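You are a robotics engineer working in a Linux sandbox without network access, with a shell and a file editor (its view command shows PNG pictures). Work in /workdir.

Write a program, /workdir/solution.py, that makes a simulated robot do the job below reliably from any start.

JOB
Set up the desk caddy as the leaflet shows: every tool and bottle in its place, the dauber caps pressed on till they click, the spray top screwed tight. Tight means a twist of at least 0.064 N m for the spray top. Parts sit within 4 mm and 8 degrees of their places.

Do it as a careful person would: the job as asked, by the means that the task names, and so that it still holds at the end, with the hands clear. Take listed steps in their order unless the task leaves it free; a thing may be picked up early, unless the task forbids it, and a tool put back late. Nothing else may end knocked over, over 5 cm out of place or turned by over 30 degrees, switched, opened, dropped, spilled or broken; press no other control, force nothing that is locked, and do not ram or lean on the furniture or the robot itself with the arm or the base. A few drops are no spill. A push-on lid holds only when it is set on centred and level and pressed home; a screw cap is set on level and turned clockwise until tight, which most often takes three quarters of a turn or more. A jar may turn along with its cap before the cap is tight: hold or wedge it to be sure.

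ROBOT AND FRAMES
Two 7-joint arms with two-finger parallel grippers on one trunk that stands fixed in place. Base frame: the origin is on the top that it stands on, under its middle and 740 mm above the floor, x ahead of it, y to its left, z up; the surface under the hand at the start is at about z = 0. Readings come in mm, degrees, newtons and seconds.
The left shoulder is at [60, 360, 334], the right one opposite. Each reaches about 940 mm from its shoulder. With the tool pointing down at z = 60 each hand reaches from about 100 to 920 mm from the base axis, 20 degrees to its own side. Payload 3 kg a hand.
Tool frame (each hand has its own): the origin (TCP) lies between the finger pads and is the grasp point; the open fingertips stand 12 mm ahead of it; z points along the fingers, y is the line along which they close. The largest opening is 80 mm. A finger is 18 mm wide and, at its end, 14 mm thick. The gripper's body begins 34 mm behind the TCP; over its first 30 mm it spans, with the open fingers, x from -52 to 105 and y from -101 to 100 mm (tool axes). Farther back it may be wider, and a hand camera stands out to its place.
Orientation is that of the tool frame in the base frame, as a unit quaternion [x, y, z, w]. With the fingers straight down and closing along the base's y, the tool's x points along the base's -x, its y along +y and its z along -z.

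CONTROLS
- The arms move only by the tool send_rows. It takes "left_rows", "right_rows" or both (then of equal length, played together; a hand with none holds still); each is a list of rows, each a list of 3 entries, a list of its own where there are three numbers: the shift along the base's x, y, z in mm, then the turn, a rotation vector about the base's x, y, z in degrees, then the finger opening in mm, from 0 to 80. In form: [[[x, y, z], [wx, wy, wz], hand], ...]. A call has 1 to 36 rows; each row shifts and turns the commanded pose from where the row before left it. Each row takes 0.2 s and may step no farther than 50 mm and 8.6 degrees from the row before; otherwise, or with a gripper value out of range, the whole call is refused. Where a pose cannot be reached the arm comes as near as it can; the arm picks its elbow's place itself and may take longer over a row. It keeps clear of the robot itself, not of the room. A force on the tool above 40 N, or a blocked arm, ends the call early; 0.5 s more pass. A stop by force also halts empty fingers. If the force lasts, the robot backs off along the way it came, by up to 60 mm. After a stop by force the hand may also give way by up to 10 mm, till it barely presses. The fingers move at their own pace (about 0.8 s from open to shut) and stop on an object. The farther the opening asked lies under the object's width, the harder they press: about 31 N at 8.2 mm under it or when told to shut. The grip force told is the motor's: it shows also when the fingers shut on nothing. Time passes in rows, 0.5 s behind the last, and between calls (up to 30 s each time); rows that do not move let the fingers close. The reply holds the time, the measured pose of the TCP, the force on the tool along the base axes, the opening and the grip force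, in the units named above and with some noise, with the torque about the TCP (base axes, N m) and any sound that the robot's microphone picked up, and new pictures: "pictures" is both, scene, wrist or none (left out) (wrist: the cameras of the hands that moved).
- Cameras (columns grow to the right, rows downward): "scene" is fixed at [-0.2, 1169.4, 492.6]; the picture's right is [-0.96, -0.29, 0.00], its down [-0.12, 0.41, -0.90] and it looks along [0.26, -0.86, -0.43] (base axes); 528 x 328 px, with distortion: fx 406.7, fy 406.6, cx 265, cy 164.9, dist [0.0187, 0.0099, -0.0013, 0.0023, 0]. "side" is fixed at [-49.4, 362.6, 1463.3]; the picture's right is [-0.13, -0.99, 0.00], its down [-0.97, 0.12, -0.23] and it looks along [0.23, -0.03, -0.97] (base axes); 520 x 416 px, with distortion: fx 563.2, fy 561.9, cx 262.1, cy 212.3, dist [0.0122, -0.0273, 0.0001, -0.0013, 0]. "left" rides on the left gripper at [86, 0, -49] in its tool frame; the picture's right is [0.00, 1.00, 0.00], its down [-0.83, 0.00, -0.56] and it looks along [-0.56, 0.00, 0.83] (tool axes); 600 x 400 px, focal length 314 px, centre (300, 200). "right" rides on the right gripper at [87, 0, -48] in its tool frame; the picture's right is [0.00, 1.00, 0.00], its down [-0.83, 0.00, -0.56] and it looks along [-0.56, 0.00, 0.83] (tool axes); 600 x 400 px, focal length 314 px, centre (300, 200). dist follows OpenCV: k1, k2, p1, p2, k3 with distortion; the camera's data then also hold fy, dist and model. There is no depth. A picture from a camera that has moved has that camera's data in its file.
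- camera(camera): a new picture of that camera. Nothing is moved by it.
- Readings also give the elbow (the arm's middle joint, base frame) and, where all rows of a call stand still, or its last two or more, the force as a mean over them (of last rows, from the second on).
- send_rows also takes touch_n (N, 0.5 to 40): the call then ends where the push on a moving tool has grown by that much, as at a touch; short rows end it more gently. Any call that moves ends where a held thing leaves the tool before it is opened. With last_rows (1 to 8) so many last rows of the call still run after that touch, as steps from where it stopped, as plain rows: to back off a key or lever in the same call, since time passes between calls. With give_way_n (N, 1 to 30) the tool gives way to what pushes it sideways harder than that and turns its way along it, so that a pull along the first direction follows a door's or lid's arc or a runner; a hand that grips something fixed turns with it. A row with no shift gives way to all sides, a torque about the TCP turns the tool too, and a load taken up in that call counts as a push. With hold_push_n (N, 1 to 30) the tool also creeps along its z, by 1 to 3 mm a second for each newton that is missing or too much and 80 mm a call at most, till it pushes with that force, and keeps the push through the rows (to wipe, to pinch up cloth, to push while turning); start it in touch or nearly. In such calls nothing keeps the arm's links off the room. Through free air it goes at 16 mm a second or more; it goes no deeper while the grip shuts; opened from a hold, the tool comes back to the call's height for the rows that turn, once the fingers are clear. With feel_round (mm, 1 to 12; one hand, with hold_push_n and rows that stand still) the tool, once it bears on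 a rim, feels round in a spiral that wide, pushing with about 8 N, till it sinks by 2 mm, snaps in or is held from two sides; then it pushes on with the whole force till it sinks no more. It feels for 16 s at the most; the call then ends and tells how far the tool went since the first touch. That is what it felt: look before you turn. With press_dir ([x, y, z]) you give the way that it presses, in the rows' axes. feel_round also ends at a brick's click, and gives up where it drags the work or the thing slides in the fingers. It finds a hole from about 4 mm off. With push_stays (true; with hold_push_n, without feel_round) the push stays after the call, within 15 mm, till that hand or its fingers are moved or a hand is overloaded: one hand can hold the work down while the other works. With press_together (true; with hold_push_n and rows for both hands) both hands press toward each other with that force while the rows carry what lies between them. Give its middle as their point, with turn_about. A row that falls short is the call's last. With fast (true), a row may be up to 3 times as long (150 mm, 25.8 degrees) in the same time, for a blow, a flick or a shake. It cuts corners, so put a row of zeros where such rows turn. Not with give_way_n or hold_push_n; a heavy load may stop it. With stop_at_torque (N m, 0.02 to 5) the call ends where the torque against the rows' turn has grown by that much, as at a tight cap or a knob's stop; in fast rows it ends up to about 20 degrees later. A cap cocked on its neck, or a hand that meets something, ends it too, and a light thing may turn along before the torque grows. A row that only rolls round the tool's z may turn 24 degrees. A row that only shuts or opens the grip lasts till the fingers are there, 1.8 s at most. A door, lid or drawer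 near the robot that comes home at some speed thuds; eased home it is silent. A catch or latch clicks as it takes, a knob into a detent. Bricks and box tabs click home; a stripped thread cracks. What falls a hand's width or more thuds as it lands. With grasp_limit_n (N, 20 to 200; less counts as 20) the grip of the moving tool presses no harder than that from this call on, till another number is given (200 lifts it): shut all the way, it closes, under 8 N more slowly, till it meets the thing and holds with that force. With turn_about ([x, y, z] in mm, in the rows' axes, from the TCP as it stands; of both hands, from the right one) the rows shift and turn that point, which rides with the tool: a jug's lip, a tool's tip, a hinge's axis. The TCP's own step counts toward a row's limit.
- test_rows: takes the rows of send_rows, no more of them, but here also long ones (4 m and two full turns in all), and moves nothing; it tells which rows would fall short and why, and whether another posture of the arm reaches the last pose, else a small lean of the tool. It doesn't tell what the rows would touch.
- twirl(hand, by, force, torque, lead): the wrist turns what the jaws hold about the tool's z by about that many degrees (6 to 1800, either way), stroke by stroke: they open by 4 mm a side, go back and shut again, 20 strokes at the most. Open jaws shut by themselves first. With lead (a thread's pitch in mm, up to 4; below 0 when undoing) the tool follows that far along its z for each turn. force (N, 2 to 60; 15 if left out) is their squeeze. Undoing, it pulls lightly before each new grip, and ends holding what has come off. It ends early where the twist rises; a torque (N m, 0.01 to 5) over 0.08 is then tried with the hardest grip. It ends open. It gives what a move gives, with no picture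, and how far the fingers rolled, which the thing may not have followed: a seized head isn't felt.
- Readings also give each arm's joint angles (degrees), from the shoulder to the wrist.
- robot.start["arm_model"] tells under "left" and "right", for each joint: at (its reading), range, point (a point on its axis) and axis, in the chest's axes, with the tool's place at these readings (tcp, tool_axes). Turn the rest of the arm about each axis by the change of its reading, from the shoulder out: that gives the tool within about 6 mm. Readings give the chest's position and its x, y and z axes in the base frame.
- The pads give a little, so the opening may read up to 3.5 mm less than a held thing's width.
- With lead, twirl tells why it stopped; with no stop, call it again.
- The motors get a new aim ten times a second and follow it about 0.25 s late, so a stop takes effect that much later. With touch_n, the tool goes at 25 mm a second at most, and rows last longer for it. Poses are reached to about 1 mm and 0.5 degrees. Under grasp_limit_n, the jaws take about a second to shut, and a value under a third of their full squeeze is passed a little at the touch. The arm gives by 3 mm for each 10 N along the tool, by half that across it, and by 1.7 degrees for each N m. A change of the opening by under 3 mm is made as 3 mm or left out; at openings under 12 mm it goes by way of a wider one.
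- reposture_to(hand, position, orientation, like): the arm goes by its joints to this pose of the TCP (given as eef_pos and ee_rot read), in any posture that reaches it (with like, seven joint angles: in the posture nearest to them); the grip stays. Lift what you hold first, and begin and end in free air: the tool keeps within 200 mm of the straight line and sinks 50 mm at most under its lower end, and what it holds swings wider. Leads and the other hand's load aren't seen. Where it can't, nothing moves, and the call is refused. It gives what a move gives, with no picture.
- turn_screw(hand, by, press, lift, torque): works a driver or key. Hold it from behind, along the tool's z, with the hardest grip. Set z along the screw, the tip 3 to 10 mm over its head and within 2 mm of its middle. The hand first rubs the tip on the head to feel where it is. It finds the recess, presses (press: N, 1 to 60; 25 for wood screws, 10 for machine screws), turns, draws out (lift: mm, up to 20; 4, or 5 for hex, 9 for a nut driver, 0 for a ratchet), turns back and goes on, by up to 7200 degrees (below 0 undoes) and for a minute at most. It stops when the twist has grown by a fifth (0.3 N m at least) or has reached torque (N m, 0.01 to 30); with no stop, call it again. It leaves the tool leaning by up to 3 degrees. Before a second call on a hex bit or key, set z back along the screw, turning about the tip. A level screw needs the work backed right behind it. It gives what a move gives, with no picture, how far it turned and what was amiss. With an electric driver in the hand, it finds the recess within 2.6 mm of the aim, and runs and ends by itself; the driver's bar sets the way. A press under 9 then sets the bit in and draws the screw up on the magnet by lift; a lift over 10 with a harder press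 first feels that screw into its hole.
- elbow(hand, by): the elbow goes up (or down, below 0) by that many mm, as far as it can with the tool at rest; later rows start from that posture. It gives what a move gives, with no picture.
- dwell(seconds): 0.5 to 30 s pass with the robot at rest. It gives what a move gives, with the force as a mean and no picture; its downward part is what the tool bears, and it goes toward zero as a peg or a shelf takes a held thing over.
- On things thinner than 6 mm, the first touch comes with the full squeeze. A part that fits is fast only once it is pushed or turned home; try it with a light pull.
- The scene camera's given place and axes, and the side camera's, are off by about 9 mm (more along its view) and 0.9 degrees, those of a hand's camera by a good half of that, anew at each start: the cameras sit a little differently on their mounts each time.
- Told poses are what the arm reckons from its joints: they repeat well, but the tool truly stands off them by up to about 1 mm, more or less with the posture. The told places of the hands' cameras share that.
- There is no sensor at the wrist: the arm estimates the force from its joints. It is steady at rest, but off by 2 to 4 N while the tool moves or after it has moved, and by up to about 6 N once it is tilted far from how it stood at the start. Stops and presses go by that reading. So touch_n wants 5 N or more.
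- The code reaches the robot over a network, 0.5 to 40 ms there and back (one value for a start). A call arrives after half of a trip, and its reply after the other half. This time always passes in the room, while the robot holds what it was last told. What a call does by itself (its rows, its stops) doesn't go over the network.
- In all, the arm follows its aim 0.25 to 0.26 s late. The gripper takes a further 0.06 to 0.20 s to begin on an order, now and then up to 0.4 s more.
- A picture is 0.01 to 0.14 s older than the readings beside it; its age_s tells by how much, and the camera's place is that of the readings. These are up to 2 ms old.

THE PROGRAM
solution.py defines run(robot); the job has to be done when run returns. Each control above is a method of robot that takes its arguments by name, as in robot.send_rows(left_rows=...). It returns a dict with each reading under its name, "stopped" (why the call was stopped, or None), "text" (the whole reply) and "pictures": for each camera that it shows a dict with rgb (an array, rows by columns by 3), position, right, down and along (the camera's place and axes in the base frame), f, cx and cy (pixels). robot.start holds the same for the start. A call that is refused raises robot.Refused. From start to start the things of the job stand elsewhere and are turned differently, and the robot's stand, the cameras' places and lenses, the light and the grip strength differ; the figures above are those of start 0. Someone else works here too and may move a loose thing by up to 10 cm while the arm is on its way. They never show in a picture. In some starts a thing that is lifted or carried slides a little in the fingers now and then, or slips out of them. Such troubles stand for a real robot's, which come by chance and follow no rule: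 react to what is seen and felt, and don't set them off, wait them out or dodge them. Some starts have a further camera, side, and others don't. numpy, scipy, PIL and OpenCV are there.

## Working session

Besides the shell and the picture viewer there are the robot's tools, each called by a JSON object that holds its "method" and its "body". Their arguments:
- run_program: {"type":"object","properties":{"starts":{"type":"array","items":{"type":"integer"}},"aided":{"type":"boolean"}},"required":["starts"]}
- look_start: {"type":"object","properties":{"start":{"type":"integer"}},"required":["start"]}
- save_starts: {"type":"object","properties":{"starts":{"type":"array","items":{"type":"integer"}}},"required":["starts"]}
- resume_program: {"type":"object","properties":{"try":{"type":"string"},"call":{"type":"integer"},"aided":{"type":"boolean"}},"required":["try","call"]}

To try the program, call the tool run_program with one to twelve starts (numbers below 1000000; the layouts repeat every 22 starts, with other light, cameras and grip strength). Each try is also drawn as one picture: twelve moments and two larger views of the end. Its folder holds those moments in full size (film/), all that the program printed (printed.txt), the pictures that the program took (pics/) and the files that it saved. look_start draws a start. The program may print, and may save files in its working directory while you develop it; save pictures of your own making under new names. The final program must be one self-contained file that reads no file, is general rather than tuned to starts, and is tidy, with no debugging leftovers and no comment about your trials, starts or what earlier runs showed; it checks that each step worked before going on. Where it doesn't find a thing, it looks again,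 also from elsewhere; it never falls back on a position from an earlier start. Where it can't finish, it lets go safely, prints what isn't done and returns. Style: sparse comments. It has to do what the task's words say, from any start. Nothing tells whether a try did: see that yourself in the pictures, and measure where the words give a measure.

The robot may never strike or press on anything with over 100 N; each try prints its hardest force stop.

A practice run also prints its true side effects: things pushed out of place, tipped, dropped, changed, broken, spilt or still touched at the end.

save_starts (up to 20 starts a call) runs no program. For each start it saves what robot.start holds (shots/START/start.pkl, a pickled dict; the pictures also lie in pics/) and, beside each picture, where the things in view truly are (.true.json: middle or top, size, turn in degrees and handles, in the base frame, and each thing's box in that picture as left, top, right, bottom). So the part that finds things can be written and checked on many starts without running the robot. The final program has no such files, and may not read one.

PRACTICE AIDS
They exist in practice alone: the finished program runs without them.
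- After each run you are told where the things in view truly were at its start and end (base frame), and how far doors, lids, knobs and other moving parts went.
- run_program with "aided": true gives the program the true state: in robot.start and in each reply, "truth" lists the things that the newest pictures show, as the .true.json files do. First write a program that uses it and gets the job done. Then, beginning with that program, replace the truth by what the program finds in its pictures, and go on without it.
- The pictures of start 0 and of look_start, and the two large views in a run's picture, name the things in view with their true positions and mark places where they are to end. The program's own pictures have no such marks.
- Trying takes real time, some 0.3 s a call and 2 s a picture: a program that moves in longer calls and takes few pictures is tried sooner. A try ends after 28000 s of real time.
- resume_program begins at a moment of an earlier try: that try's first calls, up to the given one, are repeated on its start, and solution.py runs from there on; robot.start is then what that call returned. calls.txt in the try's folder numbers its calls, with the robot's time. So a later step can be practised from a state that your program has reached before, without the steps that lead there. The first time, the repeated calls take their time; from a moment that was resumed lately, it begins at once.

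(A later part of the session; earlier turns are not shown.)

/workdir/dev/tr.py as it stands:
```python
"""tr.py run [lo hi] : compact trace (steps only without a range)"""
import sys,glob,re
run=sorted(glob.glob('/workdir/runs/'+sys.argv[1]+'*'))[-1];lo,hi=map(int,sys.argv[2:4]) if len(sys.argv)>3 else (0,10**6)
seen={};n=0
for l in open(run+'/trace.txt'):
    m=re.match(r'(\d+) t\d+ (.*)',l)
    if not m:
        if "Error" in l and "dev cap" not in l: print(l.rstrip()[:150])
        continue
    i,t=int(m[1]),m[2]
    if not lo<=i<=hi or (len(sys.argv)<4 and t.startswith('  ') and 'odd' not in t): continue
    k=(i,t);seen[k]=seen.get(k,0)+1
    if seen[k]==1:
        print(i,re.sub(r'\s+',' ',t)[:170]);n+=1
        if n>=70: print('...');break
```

```bash
cd /workdir && cat src/50_arm.py src/70_pilot.py
```

```text
# ---------------------------------------------------------------- arms

# Boxes in the tool's frame; a finger's y counts outward from its pad.
FINGER = np.array([((-9, 0, -4), (9, 14.5, 12)), ((-10, 0, -12), (10, 18, -4)), ((-10, 0, -20), (10, 22, -12)),
                   ((-11, 2, -34), (11, 27, -20))], float)
PALM = np.array([((-21, -102, -50), (21, 102, -34)), ((-26, -102, -75), (26, 102, -50)),
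                 ((-32, -102, -105), (32, 102, -75)), ((-52, -18, -86), (-20, 18, -42)),
                 ((82, -16, -54), (99, 16, -46)), ((72, -16, -64), (106, 16, -54)), ((72, -16, -88), (111, 16, -64)),
                 ((20, -8, -100), (75, 8, -60))], float)
FINGER_OUTLINE = np.array([(side * x, y, z) for side in (-1, 1) for x, y, z in (
    (9, 0, 12), (9, 14, 12), (9, 0, -6), (11, 20, -6), (12, 4, -30), (15, 60, -34))], float)
ROUND = unit(np.array([way for way in product((-1.0, 0, 1), repeat=3) if any(way)]))
EYE = Pose((86, 0, -49), ry(-34.2))

Station = namedtuple("Station", "cost tool posture strain")
Grip = namedtuple("Grip", "pose width opening cost play", defaults=[4.5])


class Setback(Exception):
    """A step that didn't go as planned."""


class Impasse(Setback):
    """A step that won't go better if it is tried again."""


class NoWay(Setback):
    """A move that wasn't begun."""


class Bump(Setback):
    """The hand or its load met something at this place."""

    def __init__(self, arm):
        super().__init__(f"the {arm.name} hand met something")
        self.place = arm.pose.p


class Dropped(Setback):
    def __init__(self, arm):
        super().__init__(f"it slipped out of the {arm.name} hand")
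        self.arm = arm


def finger_boxes(opening):
    one = FINGER + (0, opening / 2, 0)
    return np.vstack([one, np.sort(one * (1, -1, 1), axis=1)])


def within(boxes, points, margin):
    points = points[..., None, :]
    return ((points > boxes[:, 0] - margin) & (points < boxes[:, 1] + margin)).all(-1).any(-1)


def box_cloud(boxes, step):
    clouds = []
    for low, high in boxes:
        axes = [np.linspace(a, b, int(np.ceil((b - a) / step)) + 1) for a, b in zip(low, high)]
        grid = np.stack(np.meshgrid(*axes), -1).reshape(-1, 3)
        clouds.append(grid[((grid == low) | (grid == high)).any(1)])
    cloud = np.vstack(clouds)
    return cloud[~within(boxes, cloud, -0.5)].astype(np.float32)


@cache
def finger_cloud(opening):
    return box_cloud(finger_boxes(opening), 9)


PALM_CLOUD = box_cloud(PALM, 14)


def grip_at(shape, pose, width, cost):
    """A grip whose opening also lets the fingers rise past a round thing's head."""
    body = shape.parts[0]
    head = 0 if shape.order else 2 * body.half[body.z > pose.p[2]].max(initial=0)
    return Grip(pose, width, min(80, 2 * round(max(width + 10, head + 5, 16) / 2)), cost)


def backed(tool, by):
    return tool.shifted(-by * tool.R[:, 2])


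class Arm:
    def __init__(self, name, robot, readings):
        self.name, self.robot, self.readings = name, robot, readings
        self.chain = Chain(robot.start["arm_model"][name], np.array(robot.start["chest position"]))
        self.camera, self.opening = Camera(), 80.0
        self.held = self.hold = self.taken = self.slid = None
        self.heard, self.trail, self.refused, self.balks = "", [], [], 0
        self.side = np.sign(self.chain.shoulder[1])
        self.berth, self.far_berth = (self.station_towards(bearing * self.side) for bearing in (70, 150))

    def station_towards(self, bearing):
        tool = Pose(self.chain.shoulder * (1, 1, 0) + rz(bearing) @ (420, 0, 380), tool_axes(bearing))
        return Station(0.0, tool, self.chain.postures(tool.p[None], tool.R[None])[0][0, 0], 0.0)

    def reading(self, name):
        return np.array(self.readings[f"{self.name}_{name}"], float)

    @property
    def pose(self):
        return Pose(self.reading("eef_pos"), Rotation.from_quat(self.reading("ee_rot")).as_matrix())

    @property
    def posture(self):
        return self.reading("joint angles")

    @property
    def width(self):
        return float(self.reading("width"))

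    def at(self, station):
        return norm(self.pose.p - station.tool.p) < 30

    @property
    def parked(self):
        return self.at(self.berth) or self.at(self.far_berth)

    def load(self):
        """Points over what it holds, and over where that may have slid to, in the tool's frame."""
        holds = (self.hold, self.slid or self.hold) if self.held else ()
        return np.vstack([np.zeros((0, 3)), *(hold(self.held.shape.points[::25]) for hold in holds)])

    def cloud(self, opening=None):
        """Points over the hand and its load, with the fingers as they are and at this opening."""
        widths = {round(self.width), round(self.width if opening is None else opening)}
        return np.vstack([PALM_CLOUD, *map(finger_cloud, widths), self.load()]).astype(np.float32)

    def screens(self):
        """The corners of each box that the hand is made of."""
        boxes = np.vstack([PALM, finger_boxes(self.width)])
        return [self.pose(list(product(*box.T))) for box in boxes]

    def link_screens(self):
        """Points round each ball of the arm's links."""
        balls = self.chain.balls(self.posture[None])[0]
        return [ball + 0.85 * radius * ROUND for ball, radius in zip(balls, LINK_BALLS[:, 4])]

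    def sees(self, point):
        x, y, z = (self.pose @ EYE).inv()(point)
        return abs(x) < 0.55 * z and abs(y) < 0.85 * z

    def call(self, control, **arguments):
        reply = getattr(self.robot, control)(**arguments)
        self.readings.update(reply)
        self.heard += str(reply.get("heard", ""))
        if self.held:
            self.held.pose = self.pose @ self.hold
        return reply

    def rows(self, start, pose, mm, degrees=8.0):
        n = steps_between(start, pose, mm, degrees)
        return [[((pose.p - start.p) / n).tolist(), (rotvec(pose.R @ start.R.T) / n).tolist(), self.opening]] * n

    def still(self, count):
        return [[[0, 0, 0], [0, 0, 0], self.opening]] * count

    def send(self, rows, pictures=None, **options):
        for first in range(0, len(rows), 36):
            wanted = {"pictures": pictures} if pictures and first + 36 >= len(rows) else {}
            reply = self.call("send_rows", **{f"{self.name}_rows": rows[first:first + 36]}, **wanted, **options)
            if reply["stopped"]:
                break
        self.mind_load(reply)
        return reply

    def mind_load(self, reply):
        if self.held and "left the tool" in (reply["stopped"] or ""):
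            raise Dropped(self)

    def can_glide(self, *path):
        rows = [row for a, b in zip([self.pose, *path], path) for row in self.rows(a, b, 900, 90)]
        return "fall short" not in self.robot.test_rows(**{f"{self.name}_rows": rows})["text"]

    def glide(self, *path, mm=40.0, opening=None, look=False):
        """Moves through free air, with a new opening after the first leg; gives the camera's view there if asked."""
        rows = []
        for a, b in zip([self.pose, *path], path):
            rows += self.rows(a, b, mm)
            self.trail.append((a, None))
            self.opening = self.opening if opening is None else opening
        reply = self.send(rows + self.still(2 * look), "wrist" if look else None)
        if reply["stopped"]:
            raise Bump(self)
        if path and norm(self.pose.p - path[-1].p) > 8:
            self.send(self.rows(path[-1], self.pose.raised(5), mm))
            raise Bump(self)
        return self.view(reply) if look else None

    def retrace(self):
        """Goes back along its trail."""
        for by_rows, stops in groupby(self.trail[::-1], lambda stop: stop[1] is None):
            if by_rows:
                self.glide(*(tool for tool, _ in stops))
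            elif not all(self.swing(*stop, piecemeal=True) for stop in stops):
                return

    def look(self):
        return self.glide(look=True)

    def view(self, reply):
        fingers = [self.pose((FINGER_OUTLINE + (0, self.width / 2, 0)) * (1, side, 1)) for side in (-1, 1)]
        view = View(reply["pictures"][self.name], self.camera, fingers)
        view.tool = self.pose
        return view

    def feel(self, *legs, force=8.0):
        """Goes to each (pose, mm a row) till it touches something; tells whether it did."""
        starts = [self.pose, *(pose for pose, _ in legs)]
        rows = [row for start, (pose, mm) in zip(starts, legs) for row in self.rows(start, pose, mm, 2)]
        return bool(self.send(rows + self.still(1), touch_n=force)["stopped"])

    def push(self, rows, force, **options):
        return self.send(rows, hold_push_n=force, press_dir=[0, 0, -1], **options)

    def set_fingers(self, opening):
        self.opening = float(np.clip(opening, 0, 80))
        self.send(self.still(1))

    def grasp(self, thing, hold, grip):
        """Shuts the fingers on a thing that should be at this pose in the tool's frame."""
        self.set_fingers(0)
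        if abs(self.width + 0.5 - grip.width) > grip.play:
            raise Setback(f"the {self.name} hand shut to {self.width:.0f} mm, not {grip.width:.0f}")
        level = rz(heading(self.pose.R[:, 1]) - 90)
        self.held, self.hold, self.taken = thing, hold, (hold, Pose(R=self.pose.R.T @ level))
        self.heard, self.slid, self.balks, thing.host = "", None, 0, None

    def grip(self):
        return grip_at(self.held.shape, self.hold.inv(), self.width + 0.5, 0.0)

    def ease(self):
        """Takes the push off the tool."""
        for _ in range(3):
            force = self.reading("contact_force")[2]
            if force > 5:
                self.send([[[0, 0, 0.22 * (force - 2)], [0, 0, 0], self.opening]] * 2)

    def let_go(self, opening):
        self.held = None
        self.set_fingers(opening)

    def swing(self, tool, posture, piecemeal=False):
        """Goes by the joints, or in pieces if the robot won't do it in one; tells whether it got there."""
        start = self.pose, self.posture
        try:
            reply = self.call("reposture_to", hand=self.name, position=tool.p.tolist(), like=posture.tolist(),
                              orientation=Rotation.from_matrix(tool.R).as_quat().tolist())
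        except self.robot.Refused:
            return piecemeal and self.swing_in_pieces(tool, posture)
        self.trail.append(start)
        self.mind_load(reply)
        if reply["stopped"]:
            raise Bump(self)
        return True

    def swing_in_pieces(self, tool, posture):
        q = np.linspace(self.posture, posture, 2 + int(apart(self.posture, posture) // 150))[1:]
        for stop, way in zip([*map(Pose, *self.chain.tool(q))][:-1] + [tool], q):
            if not self.swing(stop, way):
                if not self.can_glide(stop):
                    self.refused.append(way)
                    return False
                self.glide(stop)
        return True
# ---------------------------------------------------------------- getting about

Route = namedtuple("Route", "cost station rise swings sink")
# the room that a way by the joints keeps: to a joint's end, the arm's base, the other arm and the things
AMPLE = np.array([6.0, 20, 50, 24])


class Router:
    """Finds ways for one arm from where it is."""

    def __init__(self, planner, arm, opening):
        self.planner, self.arm, self.beside = planner, arm, planner.other(arm).posture
        self.relief, self.cloud = planner.world.relief(arm.held), arm.cloud(opening)[::2]
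        self.rises = self.perches(arm.pose, arm.posture)

    def low_routes(self, stations, hover):
        """Ways by rows, no higher than need be."""
        arm, cloud, relief = self.arm, self.cloud, self.relief
        start, share = arm.pose, np.linspace(0, 1, 13)
        routes, paths = [], []
        for station in stations:
            goal = station.tool
            short = twist(goal.R @ start.R.T)
            for sweep in (short, short - 360 * np.sign(short)):
                if abs(sweep) > 300:
                    continue
                R = rz(sweep * share) @ rotmat(share[:, None] * rotvec(rz(-sweep) @ goal.R @ start.R.T)) @ start.R
                around = cloud @ R.transpose(0, 2, 1)
                for bulge in (0, 90, 200, -90):
                    p = start.p + share[:, None] * (goal.raised(hover).p - start.p)
                    p[:, 0] += bulge * np.sin(np.pi * share)
                    needs = [((relief.height(around + p[:, None], margin) - around[..., 2]).max() + 22, price)
                             for margin, price in ((24, 0), (8, 2), (4, 5))]
                    price, cruise = min((price + need / 60, need) for need, price in needs)
                    if cruise < 480:
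                        p[:, 2] = np.maximum(p[:, 2], cruise)
                        cost = station.cost - station.strain + price + abs(sweep) / 150 + abs(bulge) / 120
                        across = [Pose(*pose) for pose in zip(p, R)]
                        routes.append(Route(cost, station, [across[0], *across, across[-1], goal.raised(hover)], (), ()))
                        paths.append([start.towards(across[0], 0.5), *across,
                                      *(across[-1].towards(goal, s) for s in (0.35, 0.7, 1))])
        if not routes:
            return []
        q, strain = np.tile(arm.posture, (len(routes), 1)), []
        for poses in zip(*paths):
            q, ok = arm.chain.solve(q, np.array([a.p for a in poses]), np.array([a.R for a in poses]), 4)
            strain.append(self.planner.strain(arm, q, relief, self.beside) + np.where(ok, 0, np.inf))
        strain = 0.7 * strain[-1] + 0.3 * np.max(strain, 0)
        return [route._replace(cost=route.cost + s) for route, s in zip(routes, strain) if np.isfinite(s)]

    def leeway(self, q):
        """The room that each posture leaves, as in AMPLE."""
        chain, hand, k = self.arm.chain, np.full(len(q), -np.inf), np.arange(len(q))
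        (p, R), balls = chain.tool(q), chain.balls(q)
        points = self.cloud @ R.transpose(0, 2, 1).astype(np.float32) + p[:, None].astype(np.float32)
        for margin in (24, 14, 8, 4, 0):
            k = k[hand[k] < margin]
            above = (points[k, :, 2] - self.relief.height(points[k], margin)).min(1)
            hand[k] = np.maximum(hand[k], np.minimum(margin, 0.6 * above))
        gaps = own_gap(balls, self.relief), self.planner.gap_between(self.arm, balls, self.beside)
        return np.minimum(AMPLE, np.c_[(chain.slack(q), *gaps, hand)])

    def perches(self, pose, posture):
        """The poses and postures straight above this one that leave the hand most room."""
        tools, q = [pose], posture[None]
        for z in np.arange(pose.p[2] + 25, 430, 25):
            higher, ok = self.arm.chain.solve(q[-1:], pose.at_height(z).p[None], pose.R[None], 4)
            if not ok[0]:
                break
            tools, q = [*tools, pose.at_height(z)], np.vstack([q, higher])
        room = self.leeway(q)
        reached = np.logical_and.accumulate((room > np.minimum(room[0], AMPLE * 0.6) - 1)[:, :3].all(1))
        best = np.flatnonzero(reached & (room[:, 3] >= room[reached, 3].max()))
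        return [(tools[k], q[k]) for k in best[::-2] if all(apart(q[k], bad) > 60 for bad in self.arm.refused) or k == 0]

    def passage(self, ends):
        """A test of straight ways by the joints. Near the ends it puts up with as little room as these have."""
        least, up = self.leeway(ends) - AMPLE / 20, self.arm.pose.R[2]
        level = min(0.6, (self.arm.chain.tool(ends)[1][:, 2] @ up).min() - 0.3) if self.arm.held else -2
        refused = np.reshape(self.arm.refused, (-1, 7))

        def free(q):
            far = apart(q[:, None], ends)
            need = np.minimum(AMPLE, (least + AMPLE * np.maximum(0, far - 40)[..., None] / 400).min(1))
            shunned = (apart(q[:, None], refused) < np.minimum(far.min(1, keepdims=True), 250)).any(1)
            return (self.leeway(q) >= need).all(1) & (self.arm.chain.tool(q)[1][:, 2] @ up > level) & ~shunned

        def clear(a, b):
            a, b = np.broadcast_arrays(a, b)
            ok, pieces = free(b), 2
            while (k := np.flatnonzero(ok & (apart(a, b) > 10 * pieces))).size:
                shares = np.arange(1, pieces, 2)[:, None, None] / pieces
                ok[k] = free((a[k] + shares * (b - a)[k]).reshape(-1, 7)).reshape(-1, len(k)).all(0)
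                pieces *= 2
            return ok

        return clear

    def search(self, starts, goals, clear):
        """Grows ways at random from both ends till two of them meet; gives the postures on it, or None."""
        chain, trees = self.arm.chain, [[[q] for q in ends] for ends in (starts, goals)]
        for side in (0, 1) * 25:
            tips, others = (np.array([way[-1] for way in trees[k]]) for k in (side, 1 - side))
            u = DICE.random((3, 90, 1))
            aims = starts[0] + (1.4 * u[0] - 0.2) * (goals[0] - starts[0])
            raised = aims * (1, 0, 0, 0, 0, 0, 1) + (0, -20, 0, 135, 0, 65, 0) + np.outer(aims[:, 2], (0.7, 0, 0, 0, 0, 0, 0))
            aims += np.sqrt(u[1]) * (raised - aims) + DICE.normal(0, 25, aims.shape)
            k = apart(aims[:, None], tips).argmin(1)
            k[::2] = DICE.integers(len(tips), size=45)
            aims[::2] = tips[k[::2]] + DICE.normal(0, 40, (45, 7))
            aims = np.clip(aims, chain.low + (8, 8, 8, 30, 8, 8, 8), chain.high - 8) - tips[k]
            new = tips[k] + aims * np.minimum(1, 30 * 40 ** u[2] / apart(aims, 0)[:, None])
            ways = [[*trees[side][i], q] for i, q, ok in zip(k, new, clear(tips[k], new)) if ok]
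            if ways:
                new = np.array([way[-1] for way in ways])
                k = (apart(new[:, None], others) * DICE.uniform(1, 1.5, (len(new), len(others)))).argmin(1)
                whole = [way + trees[1 - side][i][::-1] for way, i, ok in zip(ways, k, clear(new, others[k])) if ok]
                if whole:
                    return np.array(min(whole, key=lambda way: apart(np.diff(way, axis=0), 0).sum()))[::1 - 2 * side]
                trees[side] += ways
        return None

    def high_route(self, station, hover, searching):
        """A way by the joints, above everything, which ends in the station's own posture."""
        above = station.tool.raised(hover)
        q = self.arm.chain.solve(station.posture[None], above.p[None], above.R[None], 5)[0][0]
        sinks = self.perches(above, q)
        if not self.rises or not sinks:
            return None
        starts, goals = (np.array([q for _, q in perches]) for perches in (self.rises, sinks))
        clear = self.passage(np.vstack([starts, goals]))
        height = 150 if self.arm.held else 250
        pairs = sorted(product(self.rises, sinks), key=lambda pair: sum(abs(tool.p[2] - height) for tool, _ in pair))
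        pairs = np.array([(a, b) for (_, a), (_, b) in pairs])
        way = next(iter(pairs[clear(pairs[:, 0], pairs[:, 1])]), None)
        way = self.search(starts, goals, clear) if way is None and searching else way
        if way is None:
            return None
        rise, stops = self.rises[apart(starts, way[0]).argmin()][0], []
        while len(way) > 1:
            skip = 1 + np.flatnonzero(clear(way[:1], way[1:])).max(initial=0)
            stops, way = stops + self.arm.chain.hops(way[0], way[skip]), way[skip:]
        return Route(station.cost + (10 if self.arm.held else 4) + len(stops), station, [rise], stops, [above])

    def routes(self, stations, hover, by_rows, by_joints):
        now = self.arm.pose.R
        near = sorted(stations, key=lambda s: s.cost + norm(rotvec(s.tool.R @ now.T)) / 120)
        routes = self.low_routes(near[:by_rows * (5 if by_joints else 30)], hover)
        for station in stations[:3 * by_joints]:
            if station.cost + 5 < min((route.cost for route in routes), default=np.inf):
                routes += filter(None, [self.high_route(station, hover, not routes)])
        return sorted(routes, key=lambda route: route.cost)


class Pilot:
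    def __init__(self, planner):
        self.planner = planner

    def park(self, arm, far=False):
        berth = arm.far_berth if far else arm.berth
        if abs(arm.posture - berth.posture).max() > 15:
            self.travel(arm, [berth], alone=False, by_rows=False)

    def make_way(self, arm, stations):
        """Parks the other arm, and this one first if that is needed for it."""
        other = self.planner.other(arm)
        balls = arm.chain.balls(np.array([arm.posture, *(station.posture for station in stations[:2])]))
        near, far = (self.planner.crowding(arm, balls, berth.posture) for berth in (other.berth, other.far_berth))
        for order in ([], [arm]):
            with suppress(NoWay):
                for first in order:
                    self.park(first)
                return self.park(other, far=(near > far + FAR_COST).any())

    def travel(self, arm, stations, hover=0.0, opening=None, alone=True, by_rows=True):
        """Takes the hand to hover over the best of these stations that it finds a way to, and gives that station."""
        if alone and stations:
            self.make_way(arm, stations)
        arm.refused.clear()
        for ways in ((by_rows, True), (True, False), (False, True), (True, False), (False, True), (True, True)):
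            routes = Router(self.planner, arm, opening).routes(stations, hover, *ways)[:6]
            route = next((route for route in routes
                          if arm.can_glide(*route.rise, *([] if route.swings else [route.station.tool]))), None)
            failed = [route.station] if route else stations[:3 * ways[1]]
            if route:
                arm.glide(*route.rise, opening=opening)
                if not route.swings:
                    return route.station
                if not all(arm.swing(*stop, piecemeal=True) for stop in route.swings):
                    continue
                if arm.can_glide(*route.sink, route.station.tool):
                    arm.glide(*route.sink, opening=opening)
                    return route.station
            self.planner.barred += [(arm, station.tool) for station in failed]
            stations = [s for s in stations if not any(alike(s.tool.p, s.tool.R, bad.tool) for bad in failed)] or stations
        self.planner.barred.append((arm, stations[0].tool))
        raise NoWay(f"the {arm.name} hand finds no way there")
```

```bash
cd /workdir && cat src/60_plan.py
```

```text
# ---------------------------------------------------------------- planning

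Pick = namedtuple("Pick", "cost arm grip stations")

TOOLS = (*CUP_HOLES, "ruler", "creaser")
# heights at which a thing may be gripped, the best first, and headings of the hand
HOLDS = {
    **{name: ((55, 63, 48), (0,)) for name in DAUBERS},
    "spritz bottle": ((51, 57, 80, 75, 42), (0,)), "mister": ((66, 76, 54), (0,)), "scrubber": ((46, 39), (0,)),
    "dome brush": ((38,), (0,)), "cap": ((14, 9.5), (0,)), "spray top": ((13.5, 8), (0,)),
    "cup": ((62, 52), (*range(-60, 61, 20), *range(120, 241, 20))), "divider": ((68, 56), (0,)),
    "glue pen": ((88, 94, 102, 108, 60, 45, 37), (0,)), "detail brush": ((88, 94, 102, 60, 45, 37), (0,)),
    "mop brush": ((88, 94, 104, 116, 70, 50, 37), (0,)), "ruler": ((80, 60, 120, 134, 42, 24), (90, 270, 0, 180)),
    "creaser": ((80, 60, 100, 106, 42, 24), (90, 270, 0, 180)),
}
# how far from upright a thing rights itself when it is let go
RIGHTING = {"spray top": 28, "cap": 28}
REST_COST, LAY_COST, PASS_COST, PINCH_COST = 12.0, 34.0, 9.0, 15.0
MEETING_GAP, HOVER, FAR_COST = 120, 24, 2.0
BARE = Relief(np.zeros(GRID_SIZE, np.float32))


def make_grip(shape, pose, cost):
    """The grip with the tool at this pose in the thing's frame, or None if the hand doesn't fit round it there."""
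    points = pose.inv()(shape.points[::3])
    x, y, z = abs(points[:, 0]), abs(points[:, 1]), points[:, 2]
    pads = (x < 9) & (z > -6) & (z < 12)
    if not pads.any() or within(PALM, points[z < -30], 3).any():
        return None
    width = 2 * y[pads].max()
    touched = shape.points[::3][pads & (2 * y > width - 1.2)]
    if np.ptp(touched[:, 2]) < 4 or (2 * y[(x < 11) & (z < 0)] > width + 2).any():
        return None
    return grip_at(shape, pose, width, cost)


@cache
def grips_of(kind):
    shape, (heights, spins) = SHAPES[kind], HOLDS[kind]
    shifts = [(0, 0, 0), (0, 4, 1), (0, 8, 3)]
    if shape.height < 40:
        shifts += [(aside, back, price + 4) for _, back, price in shifts for aside in (-5, 5)]
    grips = []
    for (rank, height), spin, lean in product(enumerate(heights), spins, np.arange(-90, 91, 7.5)):
        for aside, back, price in shifts + [(0, 11, 8)] * int(abs(lean) == 90):
            pose = Pose(UP * height, tool_axes(spin, lean)).nudged((aside, 0, -back, 0, 0, 0))
            price += rank / 3 + abs(lean) / (60 if kind in TOOLS else 18) + 1.5 * bool(lean % 15) + (spin % 90 > 0)
            grips.append(make_grip(shape, pose, price))
    grips = sorted(filter(None, grips), key=lambda grip: grip.cost)
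    return grips + [grip._replace(pose=CAP_OVER @ grip.pose) for grip in grips if kind == "cap" and grip.pose.R[2, 2] > -0.9]


def spins_of(thing):
    """The turns about its own axis that leave a thing as it was."""
    return rz(np.arange(0, 360, 15.0 if thing.shape.order == 0 else 180.0 if thing.kind == "divider" else 360.0))


def levelled(thing, pose):
    """The same pose, with a round thing spun so that its x lies level."""
    if thing.shape.order or not 20 < pose.tilt() < 160:
        return pose
    return Pose(pose.p, rz(heading(pose.R[:, 2]) + 90) @ rx(pose.tilt()))


def hover_over(thing, pose, grip):
    """How far the hand has to rise from a grip for its fingertips to be above the thing."""
    return float(np.clip(pose(thing.shape.corners)[:, 2].max() + 20 - pose(grip.pose.p)[2], 20, 60))


def alike(p, R, tool):
    return (norm(p - tool.p) < 20) & ((R * tool.R).sum((-1, -2)) > 2.86)


def ball_gaps(a, b, mine, theirs):
    gaps = norm(a[:, mine, None] - b[:, None, theirs]) - BALL_RADII[mine, None] - BALL_RADII[theirs]
    return gaps.min((1, 2))


def own_gap(balls, relief):
    """The gap between an arm's links and its own base or what stands on the desk."""
    gap = ball_gaps(balls, balls, BALL_LINKS >= 5, BALL_LINKS <= 2) - 12
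    for size, margin in ((BALL_RADII < 50, 54), (BALL_RADII >= 50, 66)):
        k = size & (BALL_LINKS >= 4) & ~IN_HAND
        gap = np.minimum(gap, (balls[:, k, 2] - 0.9 * BALL_RADII[k] - relief.height(balls[:, k], margin)).min(1))
    return gap


def hands_fit(one, other):
    """Whether two hands can have these grips at once, and come and go."""
    if one.pose.R[:, 2] @ other.pose.R[:, 2] < -0.75 or norm(backed(one.pose, 220).p - backed(other.pose, 220).p) < 328:
        return False
    for a, b in ((one, other), (other, one)):
        cloud = (a.pose.inv() @ b.pose)(np.vstack([PALM_CLOUD, finger_cloud(b.opening)])[::2])
        if within(np.vstack([PALM, finger_boxes(a.opening)]), cloud, 14).any():
            return False
    return True


class Planner:
    def __init__(self, world, arms):
        self.world, self.arms = world, arms
        self.barred = []

    def other(self, arm):
        return next(other for other in self.arms if other is not arm)

    def free_arms(self):
        return [arm for arm in self.arms if not arm.held]

    def room(self, p, R, opening, relief):
        """The price of the narrowest gap between the hand at each pose and what stands around."""
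        cost, k = np.full(len(p), np.inf), np.flatnonzero(R[:, 2, 2] < 0.1)
        axes, origin = R.transpose(0, 2, 1).astype(np.float32), p[:, None].astype(np.float32)
        for margin, price in ((2, 8), (4, 3), (8, 1), (14, 0)):
            for cloud, side, above in ((finger_cloud(opening), margin, 0.3 + margin / 20), (PALM_CLOUD, margin + 4, margin + 2)):
                points = cloud @ axes[k] + origin[k]
                k = k[(points[..., 2] - relief.height(points, side) > above).all(1)]
            cost[k] = price
        return cost

    def gap_between(self, arm, balls, beside, hands_meet=False):
        """The gap to the other arm in this posture."""
        theirs, every = self.other(arm).chain.balls(beside[None]), BALL_LINKS >= 0
        return np.minimum(ball_gaps(balls, theirs, (BALL_LINKS >= 1) & ~IN_HAND, every),
                          ball_gaps(balls, theirs, IN_HAND, ~IN_HAND if hands_meet else every))

    def crowding(self, arm, balls, beside, hands_meet=False):
        gap = self.gap_between(arm, balls, beside, hands_meet)
        return np.where(gap > 18, np.maximum(0, 65 - gap) / 8 + 8 * (gap < 42), np.inf)

    def strain(self, arm, q, relief, beside=None, hands_meet=False):
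        """The price of each posture for being near a joint's end, the room or the other arm, parked if not beside it."""
        other, balls = self.other(arm), arm.chain.balls(q)
        slack, gap = arm.chain.slack(q), own_gap(balls, relief)
        cost = self.crowding(arm, balls, other.berth.posture if beside is None else beside, hands_meet)
        k = np.flatnonzero((cost > FAR_COST) & (beside is None))
        cost[k] = np.minimum(cost[k], FAR_COST + self.crowding(arm, balls[k], other.far_berth.posture))
        cost += np.maximum(0, 20 - slack) / 6 + np.maximum(0, 40 - gap) / 12 + np.maximum(0, 15 - gap) / 2
        cost += abs(q[:, 2]) / 150 + np.maximum(0, abs(q[:, 4]) - 100) / 20
        return np.where((slack > 2) & (gap > 5), cost, np.inf)

    def stations(self, arm, p, R, opening, relief, rise, cost=0.0, beside=None):
        """Those of the tool's poses that the arm can take and rise from, by their index, the best first."""
        cost = cost + self.room(p, R, opening, relief)
        for barred_arm, tool in self.barred:
            cost[(barred_arm is arm) & alike(p, R, tool)] = np.inf
        k = np.flatnonzero(np.isfinite(cost) & (norm(p - 150 * R[:, :, 2] - arm.chain.shoulder) < 830))
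        if not len(k):
            return {}
        q, ok = arm.chain.postures(p[k], R[k])
        k, q = np.repeat(k, ok.sum(1)), q[ok]
        if not len(k):
            return {}
        high, ok = arm.chain.solve(q, p[k] + rise * UP, R[k], 5)
        strain = np.maximum(*(self.strain(arm, v, relief, beside) for v in (q, high))) + np.where(ok, 0, np.inf)
        best = {}
        for i in np.argsort(cost[k] + strain):
            if np.isfinite(strain[i]):
                best.setdefault(k[i], Station(cost[k[i]] + strain[i], Pose(p[k[i]], R[k[i]]), q[i], strain[i]))
        return best

    def stations_for(self, arm, thing, pose, grip, relief, rise, level=False):
        R = pose.R @ spins_of(thing)
        p, R = pose.p + R @ grip.pose.p, R @ grip.pose.R
        cost = np.where(abs(R[:, 2, 1]) > 0.3, np.inf, 6 * abs(R[:, 2, 1])) if level else 0.0
        return list(self.stations(arm, p, R, grip.opening, relief, rise, cost).values())

    def viewpoints(self, arm, target, distances, taken=(), alone=True):
        """Stations from which the hand's camera looks at a point, unlike the views already taken.

        distances: the best and the farthest. If the arm isn't alone, it looks past the other from the side."""
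        other, u = self.other(arm), DICE.uniform(-1, 1, (500, 5))
        R = tool_axes(180 * u[:, 0], 28 + 60 * u[:, 1])
        aside = u[:, 2:4] ** 3 * (0.25, 0.4)
        ray = np.einsum("nij,nj->ni", R @ EYE.R, unit(np.c_[aside, np.ones(len(u))]))
        far = np.interp(u[:, 4] ** 2, (0, 1), distances)
        eye, slant = target - far[:, None] * ray, np.degrees(np.arccos(-ray[:, 2]))
        cost = abs(slant - (0 if alone else 50)) / 25 + (far - distances[0]) / 60 + 4 * norm(aside)
        for view in taken:
            cost += 6 * np.exp(-(norm(ray - unit(target - view.pose.p)) / 0.55) ** 2)
        relief = self.world.relief(other.held)
        cost += 6 * relief.hides(np.tile(target + 15 * UP, (len(u), 1)), eye)
        if not alone:
            offsets = other.chain.balls(other.posture[None])[0] - target
            along = np.clip(-ray @ offsets.T, 0, far[:, None])
            gap = (norm(offsets + along[..., None] * ray[:, None]) - BALL_RADII).min(1)
            cost += np.where(gap > 0, np.maximum(0, 40 - gap) / 10, np.inf)
        relief, beside = Relief(relief.widened[0] + 25), None if alone else other.posture
        return list(self.stations(arm, eye - R @ EYE.p, R, 80, relief, 10, cost, beside).values())

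    def press_points(self, arm, top):
        """Stations with the shut fingertips on a point."""
        yaw, lean = (v.ravel() for v in np.meshgrid(np.arange(0, 360, 15.0), (0.0, 15.0, -15.0, 30.0, -30.0)))
        R = tool_axes(yaw, lean)
        p = top - np.einsum("nij,nj->ni", R, np.c_[-9 * np.sign(lean), 0 * lean, 12 + 0 * lean])
        return list(self.stations(arm, p + 3 * UP, R, 0, self.world.relief(), 20, abs(lean) / 4).values())

    def push_points(self, arm, thing, shift):
        """Stations with the shut fingertips behind a thing, from which they can push it along by this shift."""
        way, points = unit(shift), thing.pose(thing.shape.points[::5])
        points = points[np.argsort(-points[:, 2])]
        ups = 2.5, min(14, np.ptp(points[:, 2]) / 2)
        spin, lean, up = (v.ravel() for v in np.meshgrid(np.arange(0, 360, 30.0), np.arange(-45, 46, 7.5), ups))
        R = tool_axes(heading(way) + spin, lean)
        fingers, p = finger_cloud(0) @ R.transpose(0, 2, 1), thing.centre - 8 * R[:, :, 2]
        p[:, 2] = points[-1, 2] + up - fingers[..., 2].min(1)
        fingers += p[:, None]
        rear = np.interp(3 - fingers[..., 2], -points[:, 2], np.minimum.accumulate(points @ way), left=np.inf)
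        p -= way * ((fingers @ way - rear).max(1, keepdims=True) + 6)
        others, cost = self.world.relief(thing), abs(lean) / 15 + 2.0 * (spin % 90 > 0) + up / 10
        cost += np.max([self.room(p + share * shift, R, 0, others) for share in (0.25, 0.5, 0.75)], 0)
        ends = self.stations(arm, p + shift, R, 0, others, 40, cost)
        cost = np.array([ends[k].cost if k in ends else np.inf for k in range(len(p))])
        return list(self.stations(arm, p, R, 0, self.world.relief(), 40, cost).values())

    def meeting(self, giver, grip, taken, back):
        """Stations in the air for a hand-over, each that far back along its fingers, or None."""
        taker, relief = self.other(giver), self.world.relief(giver.held)
        a, b = grip.pose.R[:, 2], taken.pose.R[:, 2]
        own = np.c_[unit(np.cross(a + b, a - b)), unit(b - a), unit(a + b)]
        u = DICE.uniform(-1, 1, (240, 6))
        R = rz(90 * (giver.side - 1) + 50 * u[:, 0]) @ ry(60 * u[:, 1]) @ rx(25 * u[:, 2]) @ DOWN @ own.T
        p = (430, 0, 290) + (90, 130, 90) * u[:, 3:] - R @ (grip.pose.p + taken.pose.p) / 2
        load = giver.held.shape.points[::60] @ R.transpose(0, 2, 1) + p[:, None]
        cost = np.where((load[..., 2] > relief.height(load, 24) + 50).all(1), u[:, 5], np.inf)
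        ends = []
        for arm, tool in ((giver, grip.pose), (taker, taken.pose)):
            ends.append(self.stations(arm, p + R @ tool.p, R @ tool.R, 80, relief, 10, cost))
            cost = np.where(np.isin(np.arange(len(p)), list(ends[0])), 0, np.inf)
        for k in sorted(ends[1], key=lambda k: ends[0][k].cost + ends[1][k].cost)[:20]:
            pair = []
            for arm, mine, theirs in ((giver, ends[0][k], ends[1][k]), (taker, ends[1][k], ends[0][k])):
                tool = backed(mine.tool, back)
                q, ok = arm.chain.solve(mine.posture[None], tool.p[None], tool.R[None], 8)
                strain = self.strain(arm, np.vstack([mine.posture, q]), relief, theirs.posture, True).max()
                if ok[0] and strain < 4 and not any(x is arm and norm(t.p - tool.p) < 8 for x, t in self.barred):
                    pair.append(Station(0.0, tool, q[0], 0.0))
            if len(pair) == 2:
                return pair
        return None


class Errand:
    """The ways of bringing one thing to its seat: straight, from hand to hand, or with a rest on the desk.

    Without a seat, the thing only goes to a free spot."""

    def __init__(self, planner, thing, seat=None, relief=None):
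        self.planner, self.thing, self.seat = planner, thing, seat
        self.relief = relief or planner.world.relief(thing)
        self.grips = grips_of(thing.kind)
        self.known = {}

    def recall(self, key, work):
            self.known[key] = work()

    def seatings(self, arm, grip):
        kind, upright = self.thing.kind, -grip.pose.R[2, 2]
        askew = (kind == "spray top" and (upright < 0.98 or norm(grip.pose.p[:2]) > 3)) or (kind == "cap" and upright < 0.77)
        if not self.seat or askew:
            return []
        return self.recall((arm.name, grip), lambda: self.planner.stations_for(
            arm, self.thing, self.seat, grip, self.relief, SEATS[self.thing.name].depth + HOVER))

    def seating_cost(self, arm, grip):
        stations = self.seatings(arm, grip)
        return stations[0].cost if stations else np.inf

    def takers(self, arm, relayed=False):
        """The grips that this arm can take the thing over with, to seat it or to hand it back, with their cost."""
        def priced():
            if relayed:
                grips = [grip for grip in self.grips if grip.cost < 3.6 and abs(grip.pose.R[2, 2]) < 0.1]
                costs = [self.passing_cost(arm, grip, False) for grip in grips]
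            else:
                grips = [grip for grip in self.grips if grip.cost < 5.5]
                costs = [self.seating_cost(arm, grip) for grip in grips]
            pairs = [(grip.cost + cost, grip) for grip, cost in zip(grips, costs) if np.isfinite(cost)]
            return sorted(pairs, key=lambda pair: pair[0])[:60]

        return self.recall((arm.name, relayed), priced)

    def passes(self, arm, grip, relays=True):
        """Grips for the other hand to take the thing over with, the best first."""
        for relayed in (False, True)[:1 + relays] if self.seat and self.thing.kind in TOOLS else ():
            for (cost, taker), spin in product(self.takers(self.planner.other(arm), relayed), spins_of(self.thing)[::3]):
                turned = taker._replace(pose=Pose(R=spin) @ taker.pose)
                if hands_fit(grip, turned):
                    yield cost + PASS_COST, turned

    def passing_cost(self, arm, grip, relays=True):
        return next(self.passes(arm, grip, relays), (np.inf,))[0]

    def rest_poses(self):
        """Poses over the origin in which the thing may be put down, with their cost and the pose that it ends in."""
        shape, slant = self.thing.shape, RIGHTING.get(self.thing.kind, 0)
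        poses = [(REST_COST if tilt == 0 else LAY_COST, shape.resting(tilt), shape.resting(tilt)) for tilt in shape.rests]
        poses += [(REST_COST + tilt / 10, shape.resting(tilt), shape.resting(0)) for tilt in (slant / 2, slant) if slant]
        poses += [(LAY_COST + 2, shape.resting(105), shape.resting(90))] * (self.thing.kind == "cap")
        poses += [(cost + 3, pose.raised(15), end) for cost, pose, end in poses if self.thing.kind in TOOLS]
        return [] if self.thing.kind == "divider" else sorted(poses, key=lambda pose: pose[0])

    def rest_choices(self, grip):
        choices = []
        for cost, pose, end in self.rest_poses():
            R = pose.R @ spins_of(self.thing)
            p, R = pose.p + R @ grip.pose.p, R @ grip.pose.R
            room = self.planner.room(p, R, grip.opening, BARE) + np.where(abs(R[:, 2, 1]) > 0.3, np.inf, 0)
            if np.isfinite(room).any():
                choices.append((cost + room.min(), pose, end))
        return sorted(choices, key=lambda choice: choice[0])

    def resting_cost(self, grip):
        return min((choice[0] for choice in self.rest_choices(grip)), default=np.inf)

    def freedom(self):
        """How far each cell of the desk is from the nearest other thing."""
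        return cv2.distanceTransform((self.relief.widened[0] == 0).astype(np.uint8), cv2.DIST_L2, 3) * CELL

    def free_spots(self):
        """Places on the desk with room around them, the best first."""
        spots = np.mgrid[160:560:20, -600:800:20, 0:1].reshape(3, -1).T.astype(float)
        room = self.freedom()[cells(spots)] - self.thing.shape.reach
        way = norm(spots - self.thing.centre * (1, 1, 0)) + norm(spots - self.planner.world["caddy"].pose.p)
        cost = np.where(room > 20, np.maximum(0, 110 - room) / 10 + way / 300 + (spots[:, 1] > 700), np.inf)
        while np.isfinite(cost).any():
            spot = spots[cost.argmin()]
            yield spot
            cost[norm(spots - spot) < 70] = np.inf

    def rest(self, arm, grip):
        """Stations for putting the thing down so that it can go on from there, with its pose then, or None."""
        options = []
        for (_, pose, end), spot in product(self.rest_choices(grip)[:2], islice(self.free_spots(), 10)):
            for yaw in (0,) if pose.tilt() < 1 and not self.thing.shape.order else range(0, 360, 45):
                at = flat_pose(*spot, yaw)
                stations = self.planner.stations_for(arm, self.thing, at @ pose, grip, self.relief, 40, True)
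                if stations:
                    options.append((stations[0].cost + len(options) / 6, stations, at @ end))
            if len(options) > 30:
                break
        best = np.inf, None
        for cost, stations, end in sorted(options, key=lambda option: option[0])[:12]:
            if cost + 2 < best[0]:
                cost += min(self.pick(end, end.tilt() > 20).cost, 200) if self.seat else 0
                best = min(best, (cost, (stations, end)), key=lambda option: option[0])
        return best[1]

    def pick_stations(self, arm, pose, grip):
        return self.planner.stations_for(arm, self.thing, pose, grip, self.relief, hover_over(self.thing, pose, grip), True)

    def pick(self, supposed=None, relays=True):
        """The arm, the grip and the stations with which the best whole way begins, from its pose or a supposed one."""
        pose = levelled(self.thing, supposed or self.thing.pose)
        best, options = Pick(np.inf, None, None, []), []
        for grip, arm in product(self.grips, self.planner.arms if supposed else self.planner.free_arms()):
            cost = grip.cost + 0.7 * arm.parked
            stations = self.pick_stations(arm, pose, grip) if cost < best.cost - 1 else None
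            if stations:
                options.append(Pick(cost + stations[0].cost, arm, grip, stations))
                onward = self.seating_cost(arm, grip) if self.seat else self.resting_cost(grip) - REST_COST
                best = min(best, options[-1]._replace(cost=options[-1].cost + onward), key=lambda pick: pick.cost)
        for option in sorted(options, key=lambda pick: pick.cost)[:60] if relays and self.seat else ():
            if option.cost + PASS_COST + 3 < best.cost:
                onward = min(self.resting_cost(option.grip), self.passing_cost(option.arm, option.grip))
                best = min(best, option._replace(cost=option.cost + onward), key=lambda pick: pick.cost)
        return best

    def reaching_cost(self, enough=np.inf):
        """The cost of the best grip on the thing where it is, or of the first that is good enough."""
        pose, best = levelled(self.thing, self.thing.pose), np.inf
        for grip, arm in product(self.grips, self.planner.arms):
            if best >= enough and grip.cost < best:
                best = min([best, *(grip.cost + station.cost for station in self.pick_stations(arm, pose, grip)[:1])])
        return best

    def pinches(self):
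        """Random poses of the tool round the thing, as low as the hand gets, with their cost."""
        thing, u = self.thing, DICE.uniform(-1, 1, (800, 5))
        R = tool_axes(180 * u[:, 0], 60 * u[:, 1]) @ rx(12 * u[:, 2] ** 3)
        p = thing.centre + 14 * u[:, 3:4] * unit(R[:, :, 0] * (1, 1, 0))
        hand = np.vstack([PALM_CLOUD, finger_cloud(46)]) @ R.transpose(0, 2, 1).astype("f") + p[:, None].astype("f")
        p[:, 2] += np.maximum(0, (self.relief.height(hand, 6) - hand[..., 2]).max(1) + 4.2) + 4 * u[:, 4] ** 4
        x, y, z = np.moveaxis((thing.pose(thing.shape.points[::6]) - p[:, None]) @ R, -1, 0)
        p += R[:, :, 1] * (y.max(1) + y.min(1))[:, None] / 2
        missed = np.ptp(y, axis=1) - np.ptp(y * ((abs(x) < 8) & (z < 9)), axis=1)
        return p[missed < 8], R[missed < 8], (PINCH_COST + missed + abs(u[:, 3]))[missed < 8]

    def pinch(self):
        """A loose grip from any side, enough to lift a small thing out of a corner."""
        best = Pick(np.inf, None, None, [])
        for _ in range(40 if self.thing.shape.height < 40 else 0):
            p, R, cost = self.pinches()
            for arm in self.planner.free_arms():
                stations = list(self.planner.stations(arm, p, R, 46, self.relief, 30, cost).values())
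                if stations and stations[0].cost < best.cost:
                    grip = Grip(self.thing.pose.inv() @ stations[0].tool, 25, 46, 0.0, 14)
                    best = Pick(stations[0].cost, arm, grip, stations[:1])
            if best.cost < PINCH_COST + 3:
                break
        return best

    def shove(self):
        """An arm, its stations and the shift that push the thing to where a hand gets at it, or None."""
        thing, free, options = self.thing, self.freedom(), []
        points = thing.pose(thing.shape.points[::10])
        for way, length in product(rz(np.arange(0, 360, 15.0))[:, :, 0], (40, 80, 120)):
            swept = points + way * np.linspace(8, length + 15, 12)[:, None, None]
            if (swept[..., 2] > self.relief.height(swept) - 1.5).all():
                rolls = norm(np.cross(way, thing.pose.R[:, 2])) * (thing.pose.tilt() > 20 and not thing.shape.order)
                options.append((4 * rolls + length / 40 - min(free[cells(swept[-1])].min(), 60) / 15, length * way))
        for (_, shift), arm in product(sorted(options, key=lambda option: option[0]), self.planner.free_arms()):
            stations = self.planner.push_points(arm, thing, shift)
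            if stations and self.pick(thing.pose.shifted(shift - 7 * unit(shift))).arm:
                return arm, stations, shift
        return None
```

```bash
cd /workdir && python dev/tr.py 038_start333 0 70; ls runs/038_start333
```

```text
38  find caddy [327.5 146.7 0. ] y-95.0 t0 0.57
38  calibrate [[-3.0, -5.1, -0.3, 0.0, -0.1, -0.4], [-0.4, -5.2, 4.3, 0.1, 0.6, -0.1]][322.7 142.7 -0. ] y-95.0 t0
38  calibrate [[-3.0, -5.1, -0.2, 0.0, -0.1, -0.4], [-0.4, -5.2, 4.3, 0.1, 0.6, -0.1]][322.6 142.8 -0. ] y-95.0 t0
38  find leaflet [467.9 157.4 0.5] y-97.5 t30 0.21
40  travel right [358. 142. 182.] c0.2 q[5, 39, 54, 106, -3, 64, 64]
43  travel right [235. 76. 162.] c3.1 q[13, 3, 52, 150, -50, 17, 80]
44  calibrate [[-2.9, -5.3, -0.2, -0.1, -0.1, -0.4], [-0.3, -5.3, 4.3, 0.1, 0.6, -0.0]][323.2 142.8 -0. ] y-95.0 t0
50  travel right [ 204. -754. 380.] c0.0 q[-68, -24, -2, 136, -1, 68, 1]
55  travel left [366. 128. 200.] c0.4 q[28, 2, 6, 135, 8, 74, 10]
58  travel left [399. 226. 188.] c3.6 q[45, -16, -29, 158, 8, 43, -122]
59  calibrate [[-3.1, -5.4, -0.1, -0.1, -0.1, -0.4], [-0.5, -5.4, 4.6, -0.0, 0.7, -0.1]][323.7 143.2 -0. ] y-95.0 t0
59  find rack [413.5 441.1 0. ] y165.5 t0 0.62
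59  find holder [ 408. -391.9 0. ] y-89.4 t0 0.29
59  find cup [588.7 399.9 -0. ] y137.0 t0 0.64
59  find black dauber [ 487.4 -235.2 0. ] y-0.0 t0 0.57
59  find teal dauber [184.5 -17.9 0. ] y-0.0 t0 0.64
59  find pink dauber [ 448. -144.1 0. ] y-0.0 t0 0.63
59  find spritz bottle [ 68.6 -159.3 0. ] y-0.0 t0 0.55
59  find mister [ 215.7 -124.1 0. ] y-0.0 t0 0.77
59  find scrubber [ 253.1 -211.3 0. ] y0.0 t0 0.68
59  find dome brush [304. -94.8 0. ] y0.0 t0 0.52
59  find first cap [157.5 168.6 0. ] y0.0 t0 0.85
59  find second cap [ 185.1 -241.8 0. ] y-0.0 t0 0.82
59  find third cap [387. -46.1 0. ] y-0.0 t0 0.81
59  find spray top [ 368.9 -122.6 15. ] y98.1 t105 0.61
59 seek divider
59 seek holder
64  travel left [204. 754. 380.] c0.0 q[-68, -24, -2, 137, -1, 68, 1]
calls.txt
film
film.png
log.pkl
pics
printed.txt
solution.py
trace.txt
```

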